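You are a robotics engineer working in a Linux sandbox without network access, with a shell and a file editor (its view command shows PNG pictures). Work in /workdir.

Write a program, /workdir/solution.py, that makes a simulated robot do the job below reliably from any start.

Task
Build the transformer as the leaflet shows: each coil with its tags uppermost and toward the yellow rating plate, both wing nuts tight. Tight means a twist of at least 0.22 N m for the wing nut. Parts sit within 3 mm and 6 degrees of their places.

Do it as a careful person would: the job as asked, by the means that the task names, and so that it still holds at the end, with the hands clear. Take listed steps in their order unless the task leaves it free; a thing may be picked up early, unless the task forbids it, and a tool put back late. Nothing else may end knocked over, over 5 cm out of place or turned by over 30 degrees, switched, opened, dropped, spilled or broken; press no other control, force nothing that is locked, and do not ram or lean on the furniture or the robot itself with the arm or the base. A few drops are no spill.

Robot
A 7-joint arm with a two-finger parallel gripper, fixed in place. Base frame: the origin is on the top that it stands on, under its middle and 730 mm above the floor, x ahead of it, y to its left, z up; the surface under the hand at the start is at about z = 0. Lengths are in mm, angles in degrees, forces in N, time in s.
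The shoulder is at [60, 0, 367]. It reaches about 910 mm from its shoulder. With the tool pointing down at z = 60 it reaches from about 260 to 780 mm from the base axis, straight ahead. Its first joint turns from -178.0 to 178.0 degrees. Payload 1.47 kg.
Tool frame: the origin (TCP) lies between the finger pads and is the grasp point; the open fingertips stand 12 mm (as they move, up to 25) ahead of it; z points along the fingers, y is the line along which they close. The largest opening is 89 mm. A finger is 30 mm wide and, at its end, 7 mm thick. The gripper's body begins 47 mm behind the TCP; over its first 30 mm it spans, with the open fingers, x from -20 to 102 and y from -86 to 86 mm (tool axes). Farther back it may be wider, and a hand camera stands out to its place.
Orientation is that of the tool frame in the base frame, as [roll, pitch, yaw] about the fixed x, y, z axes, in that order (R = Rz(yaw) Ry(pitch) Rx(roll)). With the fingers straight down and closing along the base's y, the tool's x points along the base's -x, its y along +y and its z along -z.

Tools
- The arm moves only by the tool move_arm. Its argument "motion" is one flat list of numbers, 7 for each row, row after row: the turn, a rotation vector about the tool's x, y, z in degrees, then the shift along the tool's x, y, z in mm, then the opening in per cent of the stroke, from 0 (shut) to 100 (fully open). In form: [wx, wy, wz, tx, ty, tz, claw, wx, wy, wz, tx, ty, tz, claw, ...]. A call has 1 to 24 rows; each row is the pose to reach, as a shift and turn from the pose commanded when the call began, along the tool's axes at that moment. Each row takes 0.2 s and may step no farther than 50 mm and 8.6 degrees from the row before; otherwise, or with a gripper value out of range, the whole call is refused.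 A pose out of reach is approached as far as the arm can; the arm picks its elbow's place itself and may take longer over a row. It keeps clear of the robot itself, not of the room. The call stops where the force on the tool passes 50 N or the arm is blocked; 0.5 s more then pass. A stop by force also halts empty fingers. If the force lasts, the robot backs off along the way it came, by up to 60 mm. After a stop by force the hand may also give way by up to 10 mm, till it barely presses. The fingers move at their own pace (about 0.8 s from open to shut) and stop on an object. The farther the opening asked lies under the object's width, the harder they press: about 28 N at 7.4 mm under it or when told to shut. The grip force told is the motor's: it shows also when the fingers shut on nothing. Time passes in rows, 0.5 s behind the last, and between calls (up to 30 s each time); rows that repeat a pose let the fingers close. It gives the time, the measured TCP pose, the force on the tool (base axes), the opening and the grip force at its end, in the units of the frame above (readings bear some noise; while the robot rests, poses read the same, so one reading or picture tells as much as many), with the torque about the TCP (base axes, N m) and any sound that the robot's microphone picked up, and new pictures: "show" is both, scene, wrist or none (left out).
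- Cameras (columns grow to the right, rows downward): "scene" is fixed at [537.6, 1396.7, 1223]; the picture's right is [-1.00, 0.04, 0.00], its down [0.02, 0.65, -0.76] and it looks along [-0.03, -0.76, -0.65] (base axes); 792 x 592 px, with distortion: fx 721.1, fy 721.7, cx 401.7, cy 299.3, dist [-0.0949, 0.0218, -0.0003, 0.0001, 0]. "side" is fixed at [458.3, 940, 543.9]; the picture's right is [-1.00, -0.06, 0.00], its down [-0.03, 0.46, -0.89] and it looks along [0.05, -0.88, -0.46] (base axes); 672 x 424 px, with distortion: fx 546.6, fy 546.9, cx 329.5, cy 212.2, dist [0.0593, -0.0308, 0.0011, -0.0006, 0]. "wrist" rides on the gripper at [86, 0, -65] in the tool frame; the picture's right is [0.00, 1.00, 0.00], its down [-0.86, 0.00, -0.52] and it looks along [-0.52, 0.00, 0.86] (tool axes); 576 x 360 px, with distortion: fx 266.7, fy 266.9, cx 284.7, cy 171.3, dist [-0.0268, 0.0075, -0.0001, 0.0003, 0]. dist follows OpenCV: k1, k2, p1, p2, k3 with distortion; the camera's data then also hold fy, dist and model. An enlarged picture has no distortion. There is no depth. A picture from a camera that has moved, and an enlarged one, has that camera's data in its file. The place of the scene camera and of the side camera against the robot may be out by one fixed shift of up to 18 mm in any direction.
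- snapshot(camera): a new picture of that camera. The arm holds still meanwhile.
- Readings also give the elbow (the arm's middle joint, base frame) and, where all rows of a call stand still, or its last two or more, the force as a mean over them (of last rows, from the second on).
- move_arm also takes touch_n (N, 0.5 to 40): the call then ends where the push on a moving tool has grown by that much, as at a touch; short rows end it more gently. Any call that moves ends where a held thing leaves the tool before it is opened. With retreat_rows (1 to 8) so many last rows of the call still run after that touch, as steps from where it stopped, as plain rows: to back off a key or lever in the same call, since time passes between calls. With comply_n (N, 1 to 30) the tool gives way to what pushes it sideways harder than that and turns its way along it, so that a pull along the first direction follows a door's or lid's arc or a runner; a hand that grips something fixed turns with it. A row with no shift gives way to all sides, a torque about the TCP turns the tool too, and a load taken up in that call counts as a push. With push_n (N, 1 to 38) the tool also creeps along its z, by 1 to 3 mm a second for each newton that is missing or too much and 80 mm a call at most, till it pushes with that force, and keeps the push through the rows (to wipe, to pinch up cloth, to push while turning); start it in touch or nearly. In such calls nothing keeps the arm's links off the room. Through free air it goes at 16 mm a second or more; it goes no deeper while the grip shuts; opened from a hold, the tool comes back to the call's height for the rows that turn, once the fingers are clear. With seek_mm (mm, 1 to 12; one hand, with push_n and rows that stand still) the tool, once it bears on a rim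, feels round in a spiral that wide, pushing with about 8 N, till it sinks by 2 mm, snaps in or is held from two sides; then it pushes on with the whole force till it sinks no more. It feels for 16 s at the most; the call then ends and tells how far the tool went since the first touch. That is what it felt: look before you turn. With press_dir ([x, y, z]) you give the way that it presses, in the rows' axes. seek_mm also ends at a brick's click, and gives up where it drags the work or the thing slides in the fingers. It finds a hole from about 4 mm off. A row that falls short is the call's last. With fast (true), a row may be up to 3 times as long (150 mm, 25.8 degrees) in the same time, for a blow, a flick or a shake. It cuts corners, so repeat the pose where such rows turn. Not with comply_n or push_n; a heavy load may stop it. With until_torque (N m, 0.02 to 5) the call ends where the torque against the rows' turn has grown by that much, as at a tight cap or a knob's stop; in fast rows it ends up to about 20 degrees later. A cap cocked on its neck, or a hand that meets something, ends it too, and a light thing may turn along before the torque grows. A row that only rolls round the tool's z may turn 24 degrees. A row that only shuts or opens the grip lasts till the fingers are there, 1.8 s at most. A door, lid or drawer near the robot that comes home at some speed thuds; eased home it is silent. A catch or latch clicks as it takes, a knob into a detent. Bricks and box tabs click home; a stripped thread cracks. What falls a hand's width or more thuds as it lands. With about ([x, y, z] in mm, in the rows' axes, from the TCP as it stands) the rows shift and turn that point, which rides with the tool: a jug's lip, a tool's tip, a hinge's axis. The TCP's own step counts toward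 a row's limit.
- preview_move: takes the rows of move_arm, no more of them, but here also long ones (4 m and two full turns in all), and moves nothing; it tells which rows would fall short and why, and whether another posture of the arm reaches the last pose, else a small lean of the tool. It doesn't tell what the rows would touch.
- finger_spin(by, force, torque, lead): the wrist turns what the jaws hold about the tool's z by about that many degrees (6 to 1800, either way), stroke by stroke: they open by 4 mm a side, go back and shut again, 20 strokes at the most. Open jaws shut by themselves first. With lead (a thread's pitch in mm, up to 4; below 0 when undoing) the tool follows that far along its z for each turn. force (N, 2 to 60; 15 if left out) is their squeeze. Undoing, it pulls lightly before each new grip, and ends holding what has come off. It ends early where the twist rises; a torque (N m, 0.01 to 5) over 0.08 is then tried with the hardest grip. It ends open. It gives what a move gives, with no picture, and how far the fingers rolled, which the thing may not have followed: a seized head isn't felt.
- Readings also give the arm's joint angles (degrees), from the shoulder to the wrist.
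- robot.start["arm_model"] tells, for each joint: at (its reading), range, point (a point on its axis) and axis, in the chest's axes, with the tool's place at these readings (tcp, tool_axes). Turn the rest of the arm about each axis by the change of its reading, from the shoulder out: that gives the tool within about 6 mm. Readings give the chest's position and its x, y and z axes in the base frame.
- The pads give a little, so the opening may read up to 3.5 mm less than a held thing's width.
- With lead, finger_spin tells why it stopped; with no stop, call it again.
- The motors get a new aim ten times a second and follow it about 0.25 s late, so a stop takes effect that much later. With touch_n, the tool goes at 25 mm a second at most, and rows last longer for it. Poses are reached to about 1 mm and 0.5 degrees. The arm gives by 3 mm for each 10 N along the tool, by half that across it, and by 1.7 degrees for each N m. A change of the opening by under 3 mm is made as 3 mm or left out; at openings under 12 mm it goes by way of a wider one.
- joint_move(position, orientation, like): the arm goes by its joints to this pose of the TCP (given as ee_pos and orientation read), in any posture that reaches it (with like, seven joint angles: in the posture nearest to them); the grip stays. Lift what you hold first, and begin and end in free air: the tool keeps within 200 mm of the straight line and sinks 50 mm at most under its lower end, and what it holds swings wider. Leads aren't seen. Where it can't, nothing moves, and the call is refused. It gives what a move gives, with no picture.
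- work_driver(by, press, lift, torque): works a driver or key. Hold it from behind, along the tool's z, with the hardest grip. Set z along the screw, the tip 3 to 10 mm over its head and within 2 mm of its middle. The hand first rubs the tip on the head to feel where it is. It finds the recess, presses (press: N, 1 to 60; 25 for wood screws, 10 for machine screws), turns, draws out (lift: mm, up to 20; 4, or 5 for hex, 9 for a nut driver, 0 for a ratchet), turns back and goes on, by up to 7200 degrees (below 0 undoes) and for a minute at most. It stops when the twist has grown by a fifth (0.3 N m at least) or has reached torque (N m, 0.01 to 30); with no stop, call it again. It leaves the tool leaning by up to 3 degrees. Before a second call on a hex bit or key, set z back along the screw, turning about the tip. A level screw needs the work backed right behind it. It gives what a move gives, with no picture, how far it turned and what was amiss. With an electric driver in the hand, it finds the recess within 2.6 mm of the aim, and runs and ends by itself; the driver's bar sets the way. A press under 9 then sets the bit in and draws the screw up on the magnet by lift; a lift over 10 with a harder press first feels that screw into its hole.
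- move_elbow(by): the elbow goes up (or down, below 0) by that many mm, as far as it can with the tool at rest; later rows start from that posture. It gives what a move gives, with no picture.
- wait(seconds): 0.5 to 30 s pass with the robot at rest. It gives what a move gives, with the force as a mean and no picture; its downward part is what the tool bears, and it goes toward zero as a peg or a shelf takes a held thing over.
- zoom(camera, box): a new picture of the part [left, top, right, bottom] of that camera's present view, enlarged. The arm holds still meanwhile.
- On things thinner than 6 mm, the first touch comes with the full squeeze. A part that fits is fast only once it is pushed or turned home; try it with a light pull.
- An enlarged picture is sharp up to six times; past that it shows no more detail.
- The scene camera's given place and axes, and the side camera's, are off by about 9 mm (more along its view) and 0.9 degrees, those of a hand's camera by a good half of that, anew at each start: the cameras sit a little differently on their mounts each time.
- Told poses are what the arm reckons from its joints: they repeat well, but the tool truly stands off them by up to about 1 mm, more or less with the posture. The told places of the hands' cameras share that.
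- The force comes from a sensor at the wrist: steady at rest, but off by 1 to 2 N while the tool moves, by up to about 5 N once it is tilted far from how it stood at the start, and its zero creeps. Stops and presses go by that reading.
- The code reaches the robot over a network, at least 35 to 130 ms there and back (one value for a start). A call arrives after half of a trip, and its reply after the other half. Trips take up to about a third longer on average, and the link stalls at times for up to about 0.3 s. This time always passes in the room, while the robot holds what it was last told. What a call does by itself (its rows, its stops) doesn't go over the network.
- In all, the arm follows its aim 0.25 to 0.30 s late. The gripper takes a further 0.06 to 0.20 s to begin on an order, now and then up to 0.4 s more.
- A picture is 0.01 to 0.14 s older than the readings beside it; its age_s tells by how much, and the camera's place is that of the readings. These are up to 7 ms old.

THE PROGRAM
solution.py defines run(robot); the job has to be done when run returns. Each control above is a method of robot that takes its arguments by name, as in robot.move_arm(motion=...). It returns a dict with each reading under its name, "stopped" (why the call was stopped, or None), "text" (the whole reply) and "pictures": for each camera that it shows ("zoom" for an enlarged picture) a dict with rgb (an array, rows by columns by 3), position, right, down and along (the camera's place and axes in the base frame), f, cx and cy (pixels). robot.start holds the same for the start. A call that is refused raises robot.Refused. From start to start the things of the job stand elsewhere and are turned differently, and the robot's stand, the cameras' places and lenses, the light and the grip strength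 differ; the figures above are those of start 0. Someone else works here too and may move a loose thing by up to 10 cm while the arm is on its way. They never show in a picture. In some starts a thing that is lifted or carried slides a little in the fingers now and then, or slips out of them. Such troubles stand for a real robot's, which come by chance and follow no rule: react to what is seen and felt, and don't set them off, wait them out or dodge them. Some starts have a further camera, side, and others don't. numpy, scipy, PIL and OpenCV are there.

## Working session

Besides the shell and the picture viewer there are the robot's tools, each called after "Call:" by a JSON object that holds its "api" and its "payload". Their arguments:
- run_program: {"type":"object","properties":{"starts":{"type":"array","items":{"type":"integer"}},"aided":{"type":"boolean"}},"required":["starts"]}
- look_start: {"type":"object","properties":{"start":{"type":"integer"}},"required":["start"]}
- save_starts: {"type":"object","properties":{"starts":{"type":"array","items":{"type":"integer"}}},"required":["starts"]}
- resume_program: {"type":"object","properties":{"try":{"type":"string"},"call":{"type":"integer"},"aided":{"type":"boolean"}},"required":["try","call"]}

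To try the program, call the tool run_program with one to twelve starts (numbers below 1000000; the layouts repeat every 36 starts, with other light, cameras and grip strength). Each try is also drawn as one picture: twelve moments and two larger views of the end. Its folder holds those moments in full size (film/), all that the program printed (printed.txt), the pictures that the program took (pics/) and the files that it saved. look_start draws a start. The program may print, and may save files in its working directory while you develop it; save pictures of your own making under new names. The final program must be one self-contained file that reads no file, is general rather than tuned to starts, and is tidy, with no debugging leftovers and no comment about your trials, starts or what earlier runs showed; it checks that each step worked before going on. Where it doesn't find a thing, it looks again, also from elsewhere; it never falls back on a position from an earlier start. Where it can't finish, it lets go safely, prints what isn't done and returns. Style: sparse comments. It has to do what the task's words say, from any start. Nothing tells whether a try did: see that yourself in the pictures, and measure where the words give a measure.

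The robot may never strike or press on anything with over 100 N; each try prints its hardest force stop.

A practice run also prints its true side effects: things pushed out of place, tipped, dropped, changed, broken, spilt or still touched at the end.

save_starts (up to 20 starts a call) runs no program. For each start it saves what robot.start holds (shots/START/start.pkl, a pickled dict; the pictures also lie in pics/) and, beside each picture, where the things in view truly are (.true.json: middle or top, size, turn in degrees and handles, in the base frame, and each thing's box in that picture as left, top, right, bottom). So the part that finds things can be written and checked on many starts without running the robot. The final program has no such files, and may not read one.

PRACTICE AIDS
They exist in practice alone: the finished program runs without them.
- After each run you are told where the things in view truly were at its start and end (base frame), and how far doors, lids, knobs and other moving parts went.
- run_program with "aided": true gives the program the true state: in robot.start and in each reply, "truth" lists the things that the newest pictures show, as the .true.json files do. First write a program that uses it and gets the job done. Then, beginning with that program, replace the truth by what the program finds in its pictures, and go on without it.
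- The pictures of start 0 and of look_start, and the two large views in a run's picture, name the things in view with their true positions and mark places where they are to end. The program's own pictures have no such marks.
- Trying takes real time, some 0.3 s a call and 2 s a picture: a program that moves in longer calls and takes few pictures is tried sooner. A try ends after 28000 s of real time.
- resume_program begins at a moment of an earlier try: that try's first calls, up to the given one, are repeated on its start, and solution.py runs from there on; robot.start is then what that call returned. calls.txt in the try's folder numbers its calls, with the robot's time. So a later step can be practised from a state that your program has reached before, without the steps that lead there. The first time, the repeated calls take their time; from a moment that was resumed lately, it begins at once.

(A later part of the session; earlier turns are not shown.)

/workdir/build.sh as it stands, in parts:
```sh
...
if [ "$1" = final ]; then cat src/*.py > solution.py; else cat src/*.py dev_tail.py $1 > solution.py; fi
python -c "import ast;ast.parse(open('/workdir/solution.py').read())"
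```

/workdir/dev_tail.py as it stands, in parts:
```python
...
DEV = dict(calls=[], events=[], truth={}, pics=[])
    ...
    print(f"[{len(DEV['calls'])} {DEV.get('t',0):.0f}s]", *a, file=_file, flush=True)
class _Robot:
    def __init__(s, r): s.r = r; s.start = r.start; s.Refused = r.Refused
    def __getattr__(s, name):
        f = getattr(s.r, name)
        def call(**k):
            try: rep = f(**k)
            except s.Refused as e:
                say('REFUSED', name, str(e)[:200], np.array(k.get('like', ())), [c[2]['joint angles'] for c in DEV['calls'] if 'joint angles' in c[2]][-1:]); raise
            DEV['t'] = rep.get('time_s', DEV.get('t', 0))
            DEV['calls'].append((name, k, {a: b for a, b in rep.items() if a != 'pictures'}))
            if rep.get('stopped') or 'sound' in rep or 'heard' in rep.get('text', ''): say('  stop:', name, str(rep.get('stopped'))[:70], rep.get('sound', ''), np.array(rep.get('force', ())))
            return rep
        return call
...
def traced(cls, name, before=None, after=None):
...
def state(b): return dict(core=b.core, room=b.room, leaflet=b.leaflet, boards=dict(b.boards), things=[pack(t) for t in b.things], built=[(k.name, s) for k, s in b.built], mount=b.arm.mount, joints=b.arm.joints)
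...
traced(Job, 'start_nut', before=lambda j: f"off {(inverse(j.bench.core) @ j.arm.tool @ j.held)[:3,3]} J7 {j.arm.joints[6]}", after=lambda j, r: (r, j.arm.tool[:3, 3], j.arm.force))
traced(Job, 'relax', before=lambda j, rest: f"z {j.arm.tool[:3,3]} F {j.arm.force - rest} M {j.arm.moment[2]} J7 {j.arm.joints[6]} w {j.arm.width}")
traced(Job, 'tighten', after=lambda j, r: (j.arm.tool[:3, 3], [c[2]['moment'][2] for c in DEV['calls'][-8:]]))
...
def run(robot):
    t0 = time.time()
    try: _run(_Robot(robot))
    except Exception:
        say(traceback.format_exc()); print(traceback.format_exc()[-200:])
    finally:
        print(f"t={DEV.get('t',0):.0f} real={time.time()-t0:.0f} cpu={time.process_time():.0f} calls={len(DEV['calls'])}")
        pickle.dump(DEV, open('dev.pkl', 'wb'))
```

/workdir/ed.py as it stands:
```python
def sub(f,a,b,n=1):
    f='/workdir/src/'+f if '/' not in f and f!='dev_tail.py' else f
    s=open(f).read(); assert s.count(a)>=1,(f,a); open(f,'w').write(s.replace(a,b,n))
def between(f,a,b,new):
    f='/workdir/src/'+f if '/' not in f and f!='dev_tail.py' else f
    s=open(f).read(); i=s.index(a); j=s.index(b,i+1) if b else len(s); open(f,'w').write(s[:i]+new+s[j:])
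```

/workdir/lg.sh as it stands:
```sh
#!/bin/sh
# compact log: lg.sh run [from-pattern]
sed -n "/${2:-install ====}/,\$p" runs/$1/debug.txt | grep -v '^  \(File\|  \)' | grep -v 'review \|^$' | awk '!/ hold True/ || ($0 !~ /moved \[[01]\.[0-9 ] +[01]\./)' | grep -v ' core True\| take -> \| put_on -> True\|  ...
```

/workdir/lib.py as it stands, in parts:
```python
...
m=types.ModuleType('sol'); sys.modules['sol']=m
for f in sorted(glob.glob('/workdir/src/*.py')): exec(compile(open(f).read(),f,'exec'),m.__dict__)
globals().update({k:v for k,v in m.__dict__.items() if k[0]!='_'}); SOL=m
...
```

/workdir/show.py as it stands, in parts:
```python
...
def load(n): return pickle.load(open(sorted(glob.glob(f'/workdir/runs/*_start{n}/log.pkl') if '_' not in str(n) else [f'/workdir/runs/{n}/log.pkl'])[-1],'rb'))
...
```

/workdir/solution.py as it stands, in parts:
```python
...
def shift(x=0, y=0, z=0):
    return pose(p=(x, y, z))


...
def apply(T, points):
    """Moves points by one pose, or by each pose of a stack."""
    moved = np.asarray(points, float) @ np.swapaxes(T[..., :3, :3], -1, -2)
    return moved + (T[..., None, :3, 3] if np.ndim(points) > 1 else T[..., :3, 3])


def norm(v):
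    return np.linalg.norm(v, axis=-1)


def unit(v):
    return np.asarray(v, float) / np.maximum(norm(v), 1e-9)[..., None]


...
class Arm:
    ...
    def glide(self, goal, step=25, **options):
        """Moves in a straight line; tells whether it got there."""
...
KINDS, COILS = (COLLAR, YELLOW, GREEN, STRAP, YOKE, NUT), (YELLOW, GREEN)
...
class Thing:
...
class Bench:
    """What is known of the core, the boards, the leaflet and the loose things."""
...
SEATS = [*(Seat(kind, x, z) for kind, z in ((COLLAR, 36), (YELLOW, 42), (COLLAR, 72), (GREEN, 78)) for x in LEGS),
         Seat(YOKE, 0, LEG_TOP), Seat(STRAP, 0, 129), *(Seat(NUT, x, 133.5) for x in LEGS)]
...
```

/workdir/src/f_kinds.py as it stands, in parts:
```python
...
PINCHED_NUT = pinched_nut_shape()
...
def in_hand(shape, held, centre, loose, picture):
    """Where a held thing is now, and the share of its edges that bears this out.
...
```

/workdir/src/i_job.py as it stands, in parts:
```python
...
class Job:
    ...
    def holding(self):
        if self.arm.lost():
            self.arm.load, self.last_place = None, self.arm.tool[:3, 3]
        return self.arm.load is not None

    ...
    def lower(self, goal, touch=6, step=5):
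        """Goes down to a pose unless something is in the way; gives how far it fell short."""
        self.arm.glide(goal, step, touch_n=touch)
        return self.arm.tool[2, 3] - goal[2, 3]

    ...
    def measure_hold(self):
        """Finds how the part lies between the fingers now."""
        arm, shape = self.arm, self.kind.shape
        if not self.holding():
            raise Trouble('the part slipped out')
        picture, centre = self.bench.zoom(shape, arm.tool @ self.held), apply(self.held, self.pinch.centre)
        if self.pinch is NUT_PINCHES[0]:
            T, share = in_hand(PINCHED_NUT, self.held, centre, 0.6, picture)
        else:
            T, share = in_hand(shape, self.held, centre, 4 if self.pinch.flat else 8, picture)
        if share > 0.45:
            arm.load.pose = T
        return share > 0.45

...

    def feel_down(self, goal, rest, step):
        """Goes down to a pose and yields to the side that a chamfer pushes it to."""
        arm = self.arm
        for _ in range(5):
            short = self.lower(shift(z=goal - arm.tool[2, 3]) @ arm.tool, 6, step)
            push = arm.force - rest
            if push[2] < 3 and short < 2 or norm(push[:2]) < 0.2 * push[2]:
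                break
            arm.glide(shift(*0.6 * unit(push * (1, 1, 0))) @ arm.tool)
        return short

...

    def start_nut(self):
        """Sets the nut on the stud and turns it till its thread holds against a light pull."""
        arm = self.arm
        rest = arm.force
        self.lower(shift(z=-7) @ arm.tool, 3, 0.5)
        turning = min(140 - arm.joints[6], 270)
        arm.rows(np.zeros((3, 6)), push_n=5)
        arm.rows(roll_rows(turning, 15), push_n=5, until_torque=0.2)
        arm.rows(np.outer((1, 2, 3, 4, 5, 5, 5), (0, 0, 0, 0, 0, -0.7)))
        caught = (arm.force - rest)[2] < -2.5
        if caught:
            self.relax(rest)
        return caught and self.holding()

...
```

```bash
cd /workdir && python - <<'EOF'
from ed import *
between('i_job.py','    def feel_down','    def start_nut','''    def feel_down(self, height, rest, step):
        """Brings the tool down to a height, and yields to the side that a chamfer pushes it to."""
        arm = self.arm
        for _ in range(5):
            if self.lower(shift(z=height - arm.tool[2, 3]) @ arm.tool, 6, step) < 1.5:
                return True
            before = arm.tool[2, 3]
            arm.glide(shift(z=-2) @ arm.tool, 0.7)
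            push = arm.force - rest
            if before - arm.tool[2, 3] < 1.2:
                if norm(push[:2]) < 0.12 * push[2]:
                    break
                arm.glide(shift(*0.6 * unit(push * (1, 1, 0)) + 1.5 * Z) @ arm.tool)
        return False

    def slide_on(self, seat, slide):
        arm = self.arm
        rest = arm.force
        below = arm.tool[2, 3] - apply(arm.tool @ self.held, seat.kind.shape.vertices)[:, 2].min()
        if not self.feel_down(below + seat.rim - 6, rest, 1):
            return False
        down = self.feel_down(below + seat.z + slide + 1, rest, 4)
        return self.holding() and (down or arm.tool[2, 3] - below < seat.z + 3.5)

''')
sub('i_job.py','''            T, share = in_hand(PINCHED_NUT, self.held, centre, 0.6, picture)
''','''            T, share = in_hand(PINCHED_NUT, self.held, centre, 0.6, picture)
            share += 0.15
''')
open('dev_tail.py','a').write('')
sub('dev_tail.py','''            DEV['t'] = rep''','''            if rep.get('time_s', 0) > T0[0] + 1300: raise SystemError('dev time limit')
            DEV['t'] = rep''')
sub('dev_tail.py','class _Robot:','T0 = [0]\nclass _Robot:')
sub('dev_tail.py',"    t0 = time.time()\n","    t0 = time.time(); T0[0] = robot.start['time_s']\n")
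sub('dev_tail.py',"traced(Job, 'relax'","traced(Job, 'feel_down', after=lambda j, r, h, rest, s: f'{r} z {j.arm.tool[2,3]-h:.1f} F {j.arm.force-rest}')\ntraced(Job, 'relax'")
EOF
cat > resume.py <<'EOF'
"""resume.py RUN SEAT [extra.py]: builds a solution that resumes RUN at the start of that seat's install"""
import sys,pickle,base64,glob,os
D=pickle.load(open(f'/workdir/runs/{sys.argv[1]}/dev.pkl','rb')); k=int(sys.argv[2])
e=[e for e in D['events'] if e[0]=='state' and len(e[1]['built'])==k][0]
src=''.join(open(f).read() for f in sorted(glob.glob('/workdir/src/*.py')))
tail=open('/workdir/dev_tail.py').read().replace('#MORE',f'''
import base64
def _explore(b):
    st = pickle.loads(base64.b64decode({base64.b64encode(pickle.dumps(e[1]))!r})); KN = {{k.name: k for k in KINDS}}
    b.core, b.room, b.leaflet, b.boards, b.arm.mount = st['core'], st['room'], st['leaflet'], st['boards'], st['mount']
    b.things = [Thing(KN[t['kind']], t['pose'], [], t['merit'], t['share']) for t in st['things']]
    b.built = [(KN[k], T) for k, T in st['built']]; DEV['explored'] = state(b); b.arm.opening = b.arm.width
Bench.explore = _explore; Arm.unwind = lambda a: None
_install = Job.install
Job.install = lambda j, s: _install(j, s) if SEATS.index(s) >= {k} else None
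'''+(open(sys.argv[3]).read() if len(sys.argv)>3 else ''))
open('/workdir/solution.py','w').write(src+tail)
n=e[2]
while D['calls'][n-1][0]=='zoom': n-=1
print('resume at call',n)
EOF
python resume.py 018_start11 10
```

```text
resume at call 352
```

```bash
cd /workdir && wc -l src/*.py && cat src/i_job.py
```

```text
  129 src/a_geom.py
  273 src/b_shapes.py
  275 src/c_vision.py
  117 src/d_kin.py
  163 src/e_arm.py
  164 src/f_kinds.py
  244 src/g_bench.py
  275 src/h_plan.py
  338 src/i_job.py
 1978 total
# ---------------------------------------------------------------- the job

TIGHT = 0.32


def roll_rows(degrees, step, lead=0):
    """Rows that turn about the tool's axis and follow a thread with this lead."""
    n = int(np.ceil(abs(degrees) / step))
    return np.outer(np.arange(1, n + 1) / n, (0, 0, degrees, 0, 0, lead * degrees / 360))


class Job:
    def __init__(self, robot):
        self.arm = Arm(robot)
        self.bench = Bench(self.arm)
        self.kind = self.pinch = None
        self.last_place = self.arm.tool[:3, 3]

    @property
    def held(self):
        return self.arm.load.pose

    def holding(self):
        if self.arm.lost():
            self.arm.load, self.last_place = None, self.arm.tool[:3, 3]
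        return self.arm.load is not None

    def rise(self, height=LIFT):
        return self.arm.glide(shift(z=height) @ self.arm.tool, 12)

    def lower(self, goal, touch=6, step=5):
        """Goes down to a pose unless something is in the way; gives how far it fell short."""
        self.arm.glide(goal, step, touch_n=touch)
        return self.arm.tool[2, 3] - goal[2, 3]

    def enter(self, grip):
        """Brings the fingers down about a thing; tells whether nothing was in their way."""
        if grip.slant and not self.arm.glide(grip.raised(STEEP), 5, touch_n=6):
            return False
        return self.lower(grip.tool) < 3

    def leave(self, grip):
        here = replace(grip, tool=self.arm.tool)
        for height in (STEEP, LIFT) if grip.slant else (LIFT,):
            self.arm.glide(here.raised(height), 12)

    def choose(self, seat):
        """The next thing to handle for a seat, and how to plan that; it may be one in the way."""
        bench = self.bench
        bench.search(seat.kind)
        wanted = [thing for thing in bench.things if thing.kind is seat.kind]
        if not wanted:
            raise GiveUp(f'no {seat.kind.name} was found')
        beside = [thing for thing in bench.things if thing not in wanted
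                  and any(norm(thing.middle - other.middle) < 110 for other in wanted)]
        for things, plan in ((wanted, lambda thing: best_grip(bench, thing, seat)),
                             (wanted, lambda thing: best_push(bench, thing)),
                             (beside, lambda thing: best_grip(bench, thing, None))):
            grips = {thing: grip for thing in things if (grip := plan(thing))}
            if grips:
                thing = min(grips, key=lambda thing: grips[thing].cost + min(
                    norm(thing.middle - other.middle) for other in wanted))
                return thing, grips[thing], plan
        bench.things = [thing for thing in bench.things if thing not in wanted]
        self.last_place = wanted[0].middle
        raise Trouble(f'no way to take the {seat.kind.name}')

    def approach(self, thing, grip, plan):
        """Comes over a thing and looks again, till thing and grip agree."""
        arm, bench = self.arm, self.bench
        for _ in range(4):
            self.last_place = thing.middle
            if not bench.go(grip.raised(LIFT), [grip.tool]):
                bench.things.remove(thing)
                raise Trouble('no way to the part')
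            arm.jaws(grip.opening or 40)
            seen = bench.inspect(thing)
            if seen is not None:
                bench.review(0, seen.middle, 130)
            if seen not in bench.things or seen.kind is not thing.kind:
                raise Trouble('the part is not where it was')
            thing, grip = seen, plan(seen)
            if grip is None:
                raise Trouble('no room for the fingers')
            distance, turned = gap(arm.tool, grip.raised(LIFT))
            if distance < 15 and turned < 18 and nearest(grip.tool, arm.joints) is not None:
                if abs(grip.opening - arm.opening) > 2:
                    arm.jaws(grip.opening)
                arm.glide(grip.raised(LIFT))
                return thing, grip
        raise Trouble('the part looks different each time')

    def push(self, thing, grip):
        arm = self.arm
        if self.enter(grip):
            start = arm.tool
            arm.glide(shift(*grip.push) @ start, 4, touch_n=8)
            way = (arm.tool - start)[:3, 3]
            thing.pose, thing.pictures = shift(*way - 4 * unit(way)) @ thing.pose, []
            arm.glide(shift(*-4 * unit(way)) @ arm.tool)
        self.rise()
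        arm.jaws(40)
        self.last_place = thing.middle
        self.bench.inspect(thing)

    def take(self, thing, grip):
        arm, bench, kind = self.arm, self.bench, thing.kind
        if not self.enter(grip):
            self.leave(grip)
            bench.review(6, thing.middle, 130)
            raise Trouble('something is in the way of the fingers')
        views, others = [*thing.pictures[-1:], bench.zoom(*thing.body)], bench.bodies(thing)
        seen, thing.pictures = assess(kind, thing.pose, views, others, bench.hover), []
        off = apply(seen.pose, grip.pinch.centre) - apply(thing.pose, grip.pinch.centre)
        if norm(off) > 4 or judge(*seen.body, views[-1], others)[1] < 0.4:
            self.leave(grip)
            raise Trouble('the part has moved')
        for _ in range(3):
            miss = (grip.tool[:3, 3] + off - arm.tool[:3, 3]) * (1, 1, 0)
            if abs(miss @ arm.tool[:3, 0]) < (0.4 if grip.pinch is NUT_PINCHES[0] else 2) and norm(miss) < 2:
                break
            arm.glide(shift(*0.7 * miss) @ arm.tool)
        held = grip.pinch.held(arm.tool, squared(seen))
        arm.jaws(0)
        if not -4.5 < arm.width - grip.pinch.width < 5 or arm.width < 2:
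            arm.jaws(grip.opening)
            self.leave(grip)
            raise Trouble('the fingers did not close on the part')
        bench.things.remove(thing)
        self.kind, self.pinch, arm.load = kind, grip.pinch, Load(kind.shape, held, grip.pinch.width)
        self.leave(grip)
        self.measure_hold()

    def measure_hold(self):
        """Finds how the part lies between the fingers now."""
        arm, shape = self.arm, self.kind.shape
        if not self.holding():
            raise Trouble('the part slipped out')
        picture, centre = self.bench.zoom(shape, arm.tool @ self.held), apply(self.held, self.pinch.centre)
        if self.pinch is NUT_PINCHES[0]:
            T, share = in_hand(PINCHED_NUT, self.held, centre, 0.6, picture)
            share += 0.15
        else:
            T, share = in_hand(shape, self.held, centre, 4 if self.pinch.flat else 8, picture)
        if share > 0.45:
            arm.load.pose = T
        return share > 0.45

    def carry(self, tool, also):
        if not self.bench.go(tool, [also]):
            self.arm.jaws(0)
            raise Trouble('no way with the part' if self.holding() else 'the part slipped out')

    def let_go(self):
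        self.arm.jaws(self.pinch.width + 7)
        self.arm.load = None

    def set_down(self):
        """Stands the held thing on the open bench."""
        arm, bench, kind = self.arm, self.bench, self.kind
        for _ in range(3):
            held, place = self.held, free_place(bench, kind, self.held, self.pinch.width)
            if place is None:
                break
            self.carry(shift(z=LIFT) @ place @ inverse(held), place @ inverse(held))
            self.measure_hold()
            distance, turned = gap(held, self.held)
            if distance > 2.5 or turned > 5:
                continue
            goal = place @ inverse(self.held)
            arm.glide(shift(z=15) @ goal, 12)
            self.lower(goal, 3, 1.5)
            T = arm.tool @ self.held
            self.let_go()
            self.rise()
            self.last_place = T[:3, 3]
            bench.things.append(Thing(kind, T))
            bench.inspect(bench.things[-1])
            return
        raise Trouble('no place to put the part down')

    def aim(self, seat, part, height):
        """Measures part and core, and gives the tool's pose with the part at this height."""
        arm, bench = self.arm, self.bench
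        if not self.measure_hold():
            raise Trouble('the part is not seen between the fingers')
        if not bench.follow_core([(self.kind.shape, arm.tool @ self.held)]):
            raise Trouble('the core is not where it was')
        return bench.core @ shift(z=height - seat.z) @ part @ inverse(self.held)

    def put_on(self, seat):
        """Threads the held part on the core; tells whether its hold allows that."""
        arm, bench = self.arm, self.bench
        for _ in range(6):
            way = placement(bench, bench.space(), seat, self.held, self.pinch.width)
            if way is None:
                return False
            _, part, slide = way
            seated = bench.core @ part @ inverse(self.held)
            over = shift(z=OVER_CORE - seat.z) @ seated
            if max(gap(arm.tool, over)) > 20:
                self.carry(over, shift(z=slide) @ seated)
            held, goal = self.held, self.aim(seat, part, OVER_CORE)
            if max(gap(held, self.held)) > 2 or max(gap(arm.tool, goal)) > 20:
                continue
            arm.glide(goal)
            if seat.rim < STUD_TOP and self.lower(shift(z=seat.rim + 4 - OVER_CORE) @ goal) > 3:
                arm.glide(goal)
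                continue
            goal = self.aim(seat, part, seat.rim + 3)
            for share in (1, 0.6, 0.6):
                miss = goal[:3, 3] - arm.tool[:3, 3]
                if norm(miss[:2]) > 0.5 or norm(miss) > 2 or gap(arm.tool, goal)[1] > 0.7:
                    arm.glide(shift(*(share - 1) * miss) @ goal)
            if self.start_nut() if seat.kind is NUT else self.slide_on(seat, slide):
                return True
            self.rise(OVER_CORE - (arm.tool @ self.held)[2, 3])
        return False

    def feel_down(self, height, rest, step):
        """Brings the tool down to a height, and yields to the side that a chamfer pushes it to."""
        arm = self.arm
        for _ in range(5):
            if self.lower(shift(z=height - arm.tool[2, 3]) @ arm.tool, 6, step) < 1.5:
                return True
            before = arm.tool[2, 3]
            arm.glide(shift(z=-2) @ arm.tool, 0.7)
            push = arm.force - rest
            if before - arm.tool[2, 3] < 1.2:
                if norm(push[:2]) < 0.12 * push[2]:
                    break
                arm.glide(shift(*0.6 * unit(push * (1, 1, 0)) + 1.5 * Z) @ arm.tool)
        return False

    def slide_on(self, seat, slide):
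        arm = self.arm
        rest = arm.force
        below = arm.tool[2, 3] - apply(arm.tool @ self.held, seat.kind.shape.vertices)[:, 2].min()
        if not self.feel_down(below + seat.rim - 6, rest, 1):
            return False
        down = self.feel_down(below + seat.z + slide + 1, rest, 4)
        return self.holding() and (down or arm.tool[2, 3] - below < seat.z + 3.5)

    def start_nut(self):
        """Sets the nut on the stud and turns it till its thread holds against a light pull."""
        arm = self.arm
        rest = arm.force
        self.lower(shift(z=-7) @ arm.tool, 3, 0.5)
        turning = min(140 - arm.joints[6], 270)
        arm.rows(np.zeros((3, 6)), push_n=5)
        arm.rows(roll_rows(turning, 15), push_n=5, until_torque=0.2)
        arm.rows(np.outer((1, 2, 3, 4, 5, 5, 5), (0, 0, 0, 0, 0, -0.7)))
        caught = (arm.force - rest)[2] < -2.5
        if caught:
            self.relax(rest)
        return caught and self.holding()

    def relax(self, rest):
        """Gives way to the force on the tool."""
        give = self.arm.tool[:3, :3].T @ (self.arm.force - rest) * (0.12, 0.12, 0.28)
        self.arm.rows([np.r_[0, 0, 0, give]] * 3)

    def tighten(self):
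        """Runs the nut down, half a turn at a time, and tightens it."""
        arm = self.arm
        arm.load = None
        for _ in range(18):
            arm.jaws(49)
            arm.rows(roll_rows(-180, 22.5))
            rest, slack = arm.force, arm.moment[2]
            arm.jaws(0)
            if not 2 < arm.width < 7:
                raise Trouble('the fingers missed the wings')
            stopped = arm.rows(roll_rows(180, 15, 1), until_torque=0.1)
            for _ in range(12 if stopped else 0):
                arm.rows(np.zeros((2, 6)))
                if arm.moment[2] - slack > TIGHT:
                    arm.rows(roll_rows(-2, 2))
                    return
                arm.rows(roll_rows(2, 1, 1))
            self.relax(rest)
        raise Trouble('the nut does not get tight')

    def check_seated(self, seat):
        bench = self.bench
        others = bench.bodies()
        starts = [bench.core @ seat.pose @ turn(2, yaw) for yaw in (range(0, 180, 15) if seat.kind is NUT else [0])]
        picture = bench.zoom(seat.kind.shape, starts[0])
        fits = [fit(seat.kind.shape, T, [picture], (3, 3, 8, 1, 1, 2), others)[0] for T in starts]
        T = max(fits, key=lambda T: judge(seat.kind.shape, T, picture, others)[0])
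        self.seen = (inverse(bench.core @ seat.pose) @ T, judge(seat.kind.shape, T, picture, others))
        bench.built.append((seat.kind, inverse(bench.core) @ T if seat.kind is NUT else seat.pose))

    def advance(self, seat):
        """Handles one thing for a seat; tells whether that has filled the seat."""
        thing, grip = self.approach(*self.choose(seat))
        if grip.push is not None:
            self.push(thing, grip)
            return False
        self.take(thing, grip)
        if thing.kind is not seat.kind or not self.put_on(seat):
            self.set_down()
            return False
        if seat.kind is NUT:
            self.tighten()
        self.let_go()
        self.rise(OVER_CORE + 20 - self.arm.tool[2, 3] + fingertip(self.arm.width))
        self.check_seated(seat)
        return True

    def recover(self):
        if self.holding():
            self.set_down()
        self.arm.jaws(FULL_WIDTH)
        self.bench.look_about(self.last_place)

    def install(self, seat):
        troubled = False
        for _ in range(14):
            try:
                if troubled:
                    self.recover()
                troubled = False
                if self.advance(seat):
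                    return
            except Trouble:
                troubled = True
        raise GiveUp(f'the {seat.kind.name} would not go on')


def run(robot):
    job = Job(robot)
    job.arm.unwind()
    job.bench.explore()
    for seat in SEATS:
        job.install(seat)
```

Call:
{"api": "resume_program", "payload": {"try": "018_start11", "call": 352, "aided": true}}

```text
start 11: the program ran to its end; ended at 763 s after 177 calls; force stops 0; side effects: tr nut is still touched; picture: runs/019_start11/film.png
truly, at the start (base frame, mm): fibre collar middle [463.0, 124.0, 19.0], turned -135.0 degrees; fibre collar middle [520.0, 180.0, 19.0], turned -135.0 degrees; yellow coil middle [717.0, 205.0, 20.0], turned 85.0 degrees; green coil middle [590.0, 110.0, 21.0], turned -135.0 degrees; fibre collar middle [239.0, -118.0, 19.0], turned -142.0 degrees; fibre collar middle [176.0, -167.0, 19.0], turned -142.0 degrees; yellow coil middle [301.0, -196.0, 24.0], turned -142.0 degrees; green coil middle [237.0, -245.0, 21.0], turned -142.0 degrees; laminated yoke middle [645.0, 153.0, 21.0], turned -45.0 degrees; clamp strap middle [158.0, -289.0, 20.0], turned -52.0 degrees; wing nut middle [582.0, 354.0, 8.0], turned 101.0 degrees; wing nut middle [93.0, -206.0, 20.0], turned -142.0 degrees; transformer leaflet middle [531.0, -245.0, 133.0], turned -136.0 degrees; transformer core middle [375.0, -21.0, 70.0], turned -135.0 degrees; yoke board middle [200.0, -205.0, 10.0], turned -142.0 degrees; coil board middle [555.0, 152.0, 10.0], turned -135.0 degrees
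truly, at the end (base frame, mm): fibre collar middle [400.0, 4.0, 39.0], turned -45.0 degrees; fibre collar middle [349.0, -47.0, 39.0], turned -135.0 degrees; yellow coil middle [345.0, -43.0, 57.0], turned -135.0 degrees; green coil middle [396.0, 8.0, 90.0], turned -136.0 degrees; fibre collar middle [349.0, -46.0, 75.0], turned -135.0 degrees; fibre collar middle [400.0, 4.0, 75.0], turned -45.0 degrees; yellow coil middle [396.0, 8.0, 57.0], turned -133.0 degrees; green coil middle [345.0, -42.0, 90.0], turned -135.0 degrees; laminated yoke middle [375.0, -20.0, 117.0], turned 45.0 degrees; clamp strap middle [375.0, -20.0, 131.0], turned -135.0 degrees; wing nut middle [581.0, 354.0, 62.0], turned 101.0 degrees; wing nut middle [400.0, 4.0, 144.0], turned -88.0 degrees; coil board middle [555.0, 152.0, 10.0], turned -135.0 degrees; transformer core middle [375.0, -21.0, 70.0], turned -135.0 degrees
TROUBLE set_down no way with the part
TROUBLE set_down no way with the part
TROUBLE set_down no way with the part
TROUBLE set_down no way with the part
TROUBLE set_down no way with the part
TROUBLE set_down no way with the part
TROUBLE set_down no way with the part
TROUBLE set_down no way with the part
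TROUBLE set_down no way with the part
TROUBLE set_down no way with the part
TROUBLE set_down no way with the part
TROUBLE set_down no way with the part
TROUBLE set_down no way with the part
TROUBLE set_down no way with the part
 = f(self, *a, **k)
             ~^^^^^^^^^^^^^^^
  File "solution.py", line 1968, in install
    raise GiveUp(f'the {seat.kind.name} would not go on')
<run_path>.GiveUp: the wing nut would not go on

t=763 real=611 cpu=22 calls=177
```

```bash
cd /workdir && ./lg.sh 019_start11 | head -150
```

```text
[0 0s] install ======== wing nut -36 133.5
[0 0s] choose -> wing nut [  93.1 -205.8   19.4] tilt 0 yaw 38 m86 s0.80 p[] cost 25 Y lean 0 tcp [  93.1 -205.8   44.4] open 29 slant 0
[6 503s] add wing nut [  93.  -207.1   19.6] tilt 1 yaw 37 m67 s0.77 p[0]
[16 514s] put_on -> False
[27 532s]   stop: move_arm stopped in row 10: the force on the tool changed by as much as was ask  [0.3 0.2 0.7]
[27 532s] lower -> short 1.4 z 35.8 F [0.3 0.2 0.7]
[30 535s] add wing nut [380.7 307.8  10.6] tilt 0 yaw 59 m72 s0.80 p[5]
[30 535s] set_down -> [381.3 309.7   1.9]
[30 535s] choose -> wing nut [380.7 307.8  10.6] tilt 0 yaw 59 m72 s0.80 p[5] cost 3 Y lean 0 tcp [380.7 307.8  35.6] open 29 slant 0
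[33 540s] add wing nut [380.6 308.4  10.7] tilt 1 yaw 60 m73 s0.80 p[5, 6]
[50 558s] start_nut off [-36.1   0.7 143.4] J7 -133.7
[51 560s]   stop: move_arm stopped in row 9: the force on the tool changed by as much as was aske  [ 0.6 -0.5  0.4]
[51 560s] lower -> short 3.2 z 174.9 F [ 0.6 -0.5  0.4]
[54 568s] relax z [401.    4.5 174. ] F [ 1.3 -0.2 -5.5] M -0.02 J7 132.2 w 4.0
[55 569s] start_nut -> (True, array([401.1,   4.6, 174. ]), array([ 0.2,  0.1, -2.9]))
[59 578s] relax z [399.7   3.5 174. ] F [-3.1 -2.6  0.8] M 0.03 J7 132.7 w 4.0
[64 588s] relax z [400.7   3.9 173.6] F [-3.1  0.2  1.4] M 0.02 J7 132.3 w 4.0
[69 601s] relax z [400.5   4.  173.7] F [-0.3 -0.1  0. ] M 0.02 J7 132.1 w 4.0
[74 611s] relax z [400.8   4.1 173.3] F [-0.1 -0.3  0.2] M 0.04 J7 132.3 w 4.0
[79 621s] relax z [400.5   3.8 172.8] F [-1.7  0.   0.7] M -0.03 J7 132.4 w 4.0
[84 631s] relax z [400.6   4.  172.6] F [-0.7  0.1  0.1] M 0.01 J7 132.6 w 4.0
[89 641s] relax z [401.    4.5 171.9] F [1.7 0.  0.1] M 0.04 J7 132.1 w 4.0
[94 651s] relax z [400.4   3.9 171.4] F [-0.8 -0.3  0. ] M 0.01 J7 132.1 w 4.0
[99 662s] relax z [400.4   3.8 171.1] F [-0.7 -0.5  0. ] M -0.01 J7 132.0 w 4.0
[104 672s] relax z [400.8   4.4 170.5] F [-0.9 -0.2 -0.1] M 0.03 J7 132.3 w 4.0
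[109 681s]   stop: move_arm stopped in row 8: the torque grew by the amount asked; the commanded p  [0.3 0.2 0.7]
[133 705s] relax z [400.4   4.2 170.2] F [ 0.  -0.7  0.5] M 0.23 J7 76.1 w 4.4
[138 713s]   stop: move_arm stopped in row 2: the torque grew by the amount asked; the commanded p  [0.7 0.  0.6]
[150 725s] tighten -> (array([400.4,   4.4, 170.2]), [0.26, 0.35, 0.25, 0.44, 0.27, 0.45, 0.38, -0.22])
[153 728s] check_seated -> [0.4 0.1 0.9] [ 1.6 -1.  46.7] m50 s0.71 p14
[153 728s] install ======== wing nut 36 133.5
[153 728s] choose -> wing nut [583.6 355.2   7.6] tilt 89 yaw 101 m78 s0.75 p[] cost 153 X lean 15 tcp [596.6 357.7  28.9] open 52 slant 0
[156 734s] add wing nut [580.9 353.8   7.5] tilt 90 yaw 101 m91 s0.81 p[15]
[163 744s] put_on -> False
[164 746s] set_down TROUBLE no way with the part
[165 747s] set_down TROUBLE no way with the part
[166 749s] set_down TROUBLE no way with the part
[167 750s] set_down TROUBLE no way with the part
[168 751s] set_down TROUBLE no way with the part
[169 752s] set_down TROUBLE no way with the part
[170 754s] set_down TROUBLE no way with the part
[171 755s] set_down TROUBLE no way with the part
[172 756s] set_down TROUBLE no way with the part
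[173 757s] set_down TROUBLE no way with the part
[174 759s] set_down TROUBLE no way with the part
[175 760s] set_down TROUBLE no way with the part
[176 761s] set_down TROUBLE no way with the part
[177 763s] set_down TROUBLE no way with the part
[177 763s] Traceback (most recent call last):
<run_path>.GiveUp: the wing nut would not go on
```

```bash
cd /workdir && cat src/a_geom.py src/d_kin.py src/e_arm.py
```

```text
"""Builds the transformer: collars, coils, yoke, strap and wing nuts.

Lengths are in mm, angles in degrees, poses are 4 x 4 matrices in the base frame.
Things are found by fitting their edge models to pictures of the wrist camera.
"""
import copy
import functools
import heapq
import itertools
from dataclasses import dataclass, replace

import cv2
import numpy as np
from numpy.lib.stride_tricks import sliding_window_view
from scipy.spatial import ConvexHull
from scipy.spatial.transform import Rotation

X, Y, Z = np.eye(3)


class Trouble(Exception):
    """A step didn't work, and may be tried again."""


class GiveUp(Exception):
    """The job can't be finished."""


# ---------------------------------------------------------------- geometry

def rot(axis, degrees):
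    """Rotation matrices about the x, y or z axis (0, 1, 2)."""
    a = np.radians(np.asarray(degrees, float))
    i, j = (axis + 1) % 3, (axis + 2) % 3
    R = np.zeros(a.shape + (3, 3))
    R[..., axis, axis] = 1
    R[..., i, i] = R[..., j, j] = np.cos(a)
    R[..., j, i] = np.sin(a)
    R[..., i, j] = -np.sin(a)
    return R


def pose(R=np.eye(3), p=(0, 0, 0)):
    T = np.zeros(np.shape(R)[:-2] + (4, 4))
    T[..., :3, :3], T[..., :3, 3], T[..., 3, 3] = R, p, 1
    return T


def shift(x=0, y=0, z=0):
    return pose(p=(x, y, z))


def turn(axis, degrees):
    return pose(rot(axis, degrees))


def inverse(T):
    return np.linalg.inv(T)


def apply(T, points):
    """Moves points by one pose, or by each pose of a stack."""
    moved = np.asarray(points, float) @ np.swapaxes(T[..., :3, :3], -1, -2)
    return moved + (T[..., None, :3, 3] if np.ndim(points) > 1 else T[..., :3, 3])


def norm(v):
    return np.linalg.norm(v, axis=-1)


def unit(v):
    return np.asarray(v, float) / np.maximum(norm(v), 1e-9)[..., None]


def wrap(degrees):
    return (degrees + 180) % 360 - 180


def heading(v):
    return np.degrees(np.arctan2(v[1], v[0]))


def angle(a, b):
    return np.degrees(np.arccos(np.clip(unit(a) @ unit(b), -1, 1)))


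def rotvec(R):
    return Rotation.from_matrix(R).as_rotvec(degrees=True)


def from_rotvec(v):
    return Rotation.from_rotvec(v, degrees=True).as_matrix()


def swing(a, b):
    """The least rotation that turns direction a to direction b."""
    axis = np.cross(a, b)
    return from_rotvec(angle(a, b) * unit(axis if norm(axis) > 1e-6 else np.roll(a, 1)))


def gap(A, B):
    """Distance and angle between two poses."""
    return norm(A[:3, 3] - B[:3, 3]), norm(rotvec(A[:3, :3].T @ B[:3, :3]))


def corners(lo, hi):
    return np.array(list(itertools.product(*zip(lo, hi))), float)


def beyond(points, frames, halves):
    """Distances from each point to each box."""
    local = np.einsum('bji,abj->abi', frames[:, :3, :3], points[:, None] - frames[:, :3, 3])
    return norm(np.maximum(np.abs(local) - halves, 0))


def overlap(frames, halves, others, other_halves):
    """Whether any box of one set cuts any of the other, by separating axes."""
    i, k = np.nonzero(beyond(frames[:, :3, 3], others, other_halves) < norm(halves)[:, None])
    a, b, T = halves[i], other_halves[k], inverse(frames)[i] @ others[k]
    R, t, size = T[:, :3, :3], T[:, :3, 3], np.abs(T[:, :3, :3]) + 1e-6
    apart = (np.abs(t) > a + np.einsum('nik,nk->ni', size, b)).any(1)
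    apart |= (np.abs(np.einsum('nik,ni->nk', R, t)) > b + np.einsum('nik,ni->nk', size, a)).any(1)
    p, q = [1, 2, 0], [2, 0, 1]
    reach = a[:, p, None] * size[:, q] + a[:, q, None] * size[:, p]
    reach += b[:, None, p] * size[:, :, q] + b[:, None, q] * size[:, :, p]
    apart |= (np.abs(t[:, q, None] * R[:, p] - t[:, p, None] * R[:, q]) > reach).any((1, 2))
    return not apart.all()


# ---------------------------------------------------------------- kinematics

SHOULDER = np.array([60, 0, 367.0])
UPPER_ARM = np.array([52.5, 0, 293])
FOREARM = np.array([-77.5, 0, 342.5])
WRIST_TO_TCP = np.array([-76, 0, 246.9])
JOINT_LOW = np.array([-175, -116, -175, -3, -175, -90, -175])
JOINT_HIGH = np.array([175, 118, 175, 181, 175, 145, 175])
BALL = 54


def forward(q):
    """The tool's poses at these joint angles, and the middles of balls that cover the arm."""
    q = np.asarray(q, float)
    R3 = rot(2, q[..., 0]) @ rot(1, q[..., 1]) @ rot(2, q[..., 2])
    R4 = R3 @ rot(1, q[..., 3])
    R5 = R4 @ rot(2, q[..., 4])
    R6 = R5 @ rot(1, q[..., 5])
    elbow = SHOULDER + R3 @ UPPER_ARM
    wrist = elbow + R4 @ FOREARM
    balls = [elbow + R3 @ (0, y, 0) for y in (-45, 45)]
    balls += [elbow + R4 @ (-77.5, 0, z) for z in (90, 170, 250)]
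    balls += [wrist + R5 @ (0, y, 0) for y in (-40, 40)]
    balls += [wrist + R6 @ (-76, 0, z) for z in (10, 70)]
    return pose(R6 @ rot(2, q[..., 6] + 180), wrist + R6 @ WRIST_TO_TCP), np.stack(balls, -2)


def solutions(tool):
    """Joint angles that reach a pose, sampled over the last joint."""
    q7 = np.arange(-168, 169, 3.0)
    R6 = tool[:3, :3] @ rot(2, -q7 - 180)
    reach = tool[:3, 3] - R6 @ WRIST_TO_TCP - SHOULDER
    a, b = norm(UPPER_ARM), norm(FOREARM)
    cosine = (norm(reach) ** 2 - a * a - b * b) / (2 * a * b)
    q4 = np.degrees(np.arccos(np.clip(cosine, -1, 1))) + angle(UPPER_ARM, FOREARM)
    reach4 = rot(1, -q4) @ UPPER_ARM + FOREARM
    reach6 = np.einsum('nji,nj->ni', R6, reach)
    sine = -reach6[:, 1] / reach4[:, 0]
    real = (np.abs(cosine) < 0.985) & (np.abs(sine) < 0.97)
    q4, q7, R6, reach4, reach6, sine = (v[real] for v in (q4, q7, R6, reach4, reach6, sine))
    found = []
    for q5 in (np.degrees(np.arcsin(sine)), wrap(180 - np.degrees(np.arcsin(sine)))):
        q6 = wrap(heading((reach4[:, 2], reach4[:, 0] * np.cos(np.radians(q5))))
                  - heading((reach6[:, 2], reach6[:, 0])))
        R3 = R6 @ rot(1, -q6) @ rot(2, -q5) @ rot(1, -q4)
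        q1, q3 = heading((R3[:, 0, 2], R3[:, 1, 2])), heading((-R3[:, 2, 0], R3[:, 2, 1]))
        q2 = np.degrees(np.arccos(np.clip(R3[:, 2, 2], -1, 1)))
        found += [np.c_[q1, q2, q3, q4, q5, q6, q7],
                  np.c_[wrap(q1 + 180), -q2, wrap(q3 + 180), q4, q5, q6, q7]]
    q = np.concatenate(found)
    return q[((q > JOINT_LOW + 6) & (q < JOINT_HIGH - 6)).all(1)]


def strain(q):
    """How awkward postures are: near a joint's limit, twisted, or with the elbow low."""
    room = np.minimum(q - JOINT_LOW, JOINT_HIGH - q)
    elbow = (rot(1, q[:, 1]) @ rot(2, q[:, 2]) @ UPPER_ARM)[:, 2]
    return (10 * np.maximum(18 - room, 0).sum(1) + 0.5 * (297 - elbow)
            + 0.6 * np.abs(q[:, 2]) + 0.3 * np.abs(q[:, 4]))


def nearest(tool, joints):
    """The posture at a pose that is nearest to the given one, or None if all are far from it."""
    q = solutions(tool)
    far = norm(q - joints)
    return q[far.argmin()] if len(q) and far.min() < 70 else None


def raised(joints):
    """Some postures above the given one, drawn inward or outward."""
    tool = forward(joints)[0]
    inward = unit((SHOULDER - tool[:3, 3]) * (1, 1, 0))
    moves = ((70, 0), (70, 70), (150, 0), (150, 90), (150, -60), (240, 0), (240, 150), (0, 130))
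    found = (nearest(shift(*(min(rise, 340 - tool[2, 3]) * Z + pull * inward)) @ tool, joints)
             for rise, pull in moves)
    return [q for q in found if q is not None]


def scattered(joints):
    """Some postures about the given one, with the tool higher or farther out."""
    q = joints + np.random.default_rng(0).normal(size=(200, 7)) * (15, 15, 15, 15, 25, 20, 30)
    q = q[((q > JOINT_LOW + 6) & (q < JOINT_HIGH - 6)).all(1)]
    moves = forward(q)[0][:, :3, 3] - forward(joints)[0][:3, 3]
    outward = unit((forward(joints)[0][:3, 3] - SHOULDER) * (1, 1, 0))
    return q[np.argsort(-unit(moves) @ (Z + 0.3 * outward))[:15]]


class Space:
    """What the robot has to keep clear of: (shape, pose, margin) for each obstacle."""

    def __init__(self, obstacles):
        self.frames = np.concatenate([T @ shape.frames for shape, T, _ in obstacles])
        self.halves = np.concatenate([shape.halves + margin for shape, _, margin in obstacles])

    def blocks(self, shape, poses, margin=0):
        frames = poses[..., None, :, :] @ shape.frames
        halves = shape.halves + np.broadcast_to(margin, poses.shape[:-2])[..., None, None]
        return overlap(frames.reshape(-1, 4, 4), halves.reshape(-1, 3), self.frames, self.halves)

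    def admits(self, q, margin=10):
        balls = forward(q)[1]
        room = beyond(balls.reshape(-1, 3), self.frames, self.halves).min(1)
        return room.reshape(balls.shape[:-1]).min(-1) > BALL + margin

    def posture(self, tool, joints, also=()):
        """An easy posture at a pose, from which the arm can also go on to the other poses."""
        q = solutions(tool)
        if not len(q):
            return None
        q = q[self.admits(q)]
        for best in q[np.argsort(strain(q) + 0.1 * np.abs(q - joints).sum(1))][:24:6]:
            further = [nearest(other, best) for other in also]
            if all(p is not None and self.admits(p) for p in further):
                return best
        return None


# ---------------------------------------------------------------- the arm

FULL_WIDTH = 88.8
CAMERA = pose(rot(1, -31.2) @ rot(2, 90), (86.4, 0, -64.3))


def viewpoint(point, bearing, lean, distance):
    """The tool's pose at which the camera, on the side of the bearing, looks at a point."""
    R = rot(2, bearing) @ rot(1, -lean) @ rot(0, 180)
    return pose(R, point - R @ apply(CAMERA, distance * Z))


@dataclass
class Load:
    """What the fingers hold: its shape, its pose in the tool's frame and its width."""
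    shape: Shape
    pose: np.ndarray
    width: float


class Arm:
    def __init__(self, robot):
        self.robot = robot
        self.mount = CAMERA
        self.opening = FULL_WIDTH
        self.load = None
        self.refused = []
        self.note(robot.start)

    def note(self, reply):
        R = Rotation.from_euler('xyz', reply['orientation'], degrees=True).as_matrix()
        self.tool = pose(R, reply['ee_pos'])
        self.joints = np.array(reply['joint angles'], float)
        self.force, self.moment = np.array(reply['force']), np.array(reply['moment'])
        self.width = reply['width']
        return reply.get('stopped')

    def rows(self, steps, **options):
        """Runs rows of (turn, shift); tells why they were stopped, if they were."""
        claw = np.clip(100 * self.opening / FULL_WIDTH, 0, 100)
        motion = [float(v) for step in steps for v in (*step, claw)]
        return self.note(self.robot.move_arm(motion=motion, **options))

    def jaws(self, opening):
        self.opening = opening
        self.rows([np.zeros(6)] * 2)

    def lost(self):
        """Whether the fingers have shut where they should hold a load."""
        return self.load is not None and self.width < 0.6 * self.load.width - 0.5

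    def glide(self, goal, step=25, **options):
        """Moves in a straight line; tells whether it got there."""
        way = inverse(self.tool) @ goal
        way = np.r_[rotvec(way[:3, :3]), way[:3, 3]]
        n = int(min(max(norm(way[:3]) / 6, norm(way[3:]) / step) + 1, 24))
        stopped = self.rows(np.outer(np.arange(1, n + 1) / n, way), **options)
        distance, turned = gap(self.tool, goal)
        return not stopped and distance < 3 and turned < 2

    def blocked(self, space, tools, margin):
        if space.blocks(hand_shape(round(self.width)), tools, margin):
            return True
        return self.load is not None and space.blocks(self.load.shape, tools @ self.load.pose, margin)

    def is_free(self, space, a, b, ends, margin):
        """Whether the even way between two postures is free; less room will do near the ends."""
        q = np.linspace(a, b, int(norm(b - a) / 1.8) + 3)
        tools = forward(q)[0]
        path = tools[:, :3, 3]
        if norm(path[:, None] - np.linspace(path[0], path[-1], 20)).min(1).max() > 130:
            return False
        if any(norm(a - start) + norm(b - end) < 40 for start, end in self.refused):
            return False
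        if path[:, 2].min() < min(path[0, 2], path[-1, 2]) - 30:
            return False
        margins = np.minimum(2 * norm(q[:, None] - ends).min(1) - 5, margin)
        return space.admits(q, margins).all() and not self.blocked(space, tools, margins)

    def route(self, space, goal):
        """The quickest free way to a posture, by way of others if need be."""
        ends = np.array([self.joints, goal])
        bearings = [heading(tool[:3, 3] - SHOULDER) for tool in forward(ends)[0]]
        rests = [(bearing, -15, 0, 140, 0, 55, roll) for bearing in np.linspace(*bearings, 3)
                 for roll in (ends[:, 6].mean(), -90, 0, 90)[:1 + 3 * bool(self.refused)]]
        plain = np.array([*ends, *rests, *raised(ends[0]), *raised(ends[1])])
        for margin, detours in ((22, False), (8, False), (8, True)):
            nodes = np.r_[plain, scattered(ends[0]), scattered(ends[1])] if detours else plain
            costs = np.abs(nodes[:, None] - nodes).max(2) + 40 - 40 * np.eye(len(nodes))
            queue, reached = [(0, 0, [0])], set()
            while queue:
                _, spent, way = heapq.heappop(queue)
                here = way[-1]
                if here in reached or reached and not self.is_free(space, *nodes[way[-2:]], ends, margin):
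                    continue
                if here == 1:
                    return nodes[way[1:]]
                reached.add(here)
                for k, cost in enumerate(spent + costs[here]):
                    heapq.heappush(queue, (cost + costs[k, 1], cost, way + [k]))
        return None

    def swing_to(self, q):
        """Moves by the joints; tells whether the arm got there."""
        tool = forward(q)[0]
        angles = Rotation.from_matrix(tool[:3, :3]).as_euler('xyz', degrees=True)
        try:
            stopped = self.note(self.robot.joint_move(
                position=tool[:3, 3].tolist(), orientation=angles.tolist(), like=q.tolist()))
        except self.robot.Refused:
            return False
        return not stopped and gap(self.tool, tool)[0] < 8

    def follow(self, route):
        """Goes through postures, in short pieces where the wrist turns over, to keep to the way."""
        for end in route:
            start = self.joints
            flip = abs(end[4] - start[4]) if max(abs(end[4]), abs(start[4])) > 70 else 0
            for q in np.linspace(start, end, int(flip / (28 if self.load else 55)) + 2)[1:]:
                before = self.joints
                if not self.swing_to(q):
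                    if not self.lost():
                        self.refused.append((start, end))
                        self.swing_to(before)
                    return False
        return True

    def reach(self, space, posture):
        for _ in range(5):
            route = self.route(space, posture)
            if route is None:
                break
            if self.follow(route):
                return True
            if self.lost():
                break
        return False

    def travel(self, space, tool, also=()):
        """Goes to a pose by a free way; tells whether it got there."""
        goal = None if self.blocked(space, tool, 0) else space.posture(tool, self.joints, also)
        return goal is not None and self.reach(space, goal)

    def unwind(self):
        """Turns the last joint to its middle and brings the elbow up, in free air."""
        if abs(self.joints[2]) > 40:
            self.follow([np.r_[self.joints[:6], 0]])
            self.note(self.robot.move_elbow(by=200))

    def picture(self, points=None):
        """A picture of the wrist camera, enlarged about these points."""
        size = np.array([576, 360])
        low, high = np.zeros(2), size
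        if points is not None:
            seen = apply(inverse(self.tool @ self.mount), points)
            pixels = (284.7, 171.3) + 266.7 * seen[:, :2] / np.maximum(seen[:, 2:], 20)
            extent = size * np.clip((np.ptp(pixels, axis=0) / size).max(), 1 / 6, 1)
            low = np.clip((pixels.min(0) + pixels.max(0) - extent) / 2, 0, size - extent)
            high = low + extent
        reply = self.robot.zoom(camera='wrist', box=[int(round(v)) for v in (*low, *high)])
        return Picture(reply['pictures']['zoom'], self)
```

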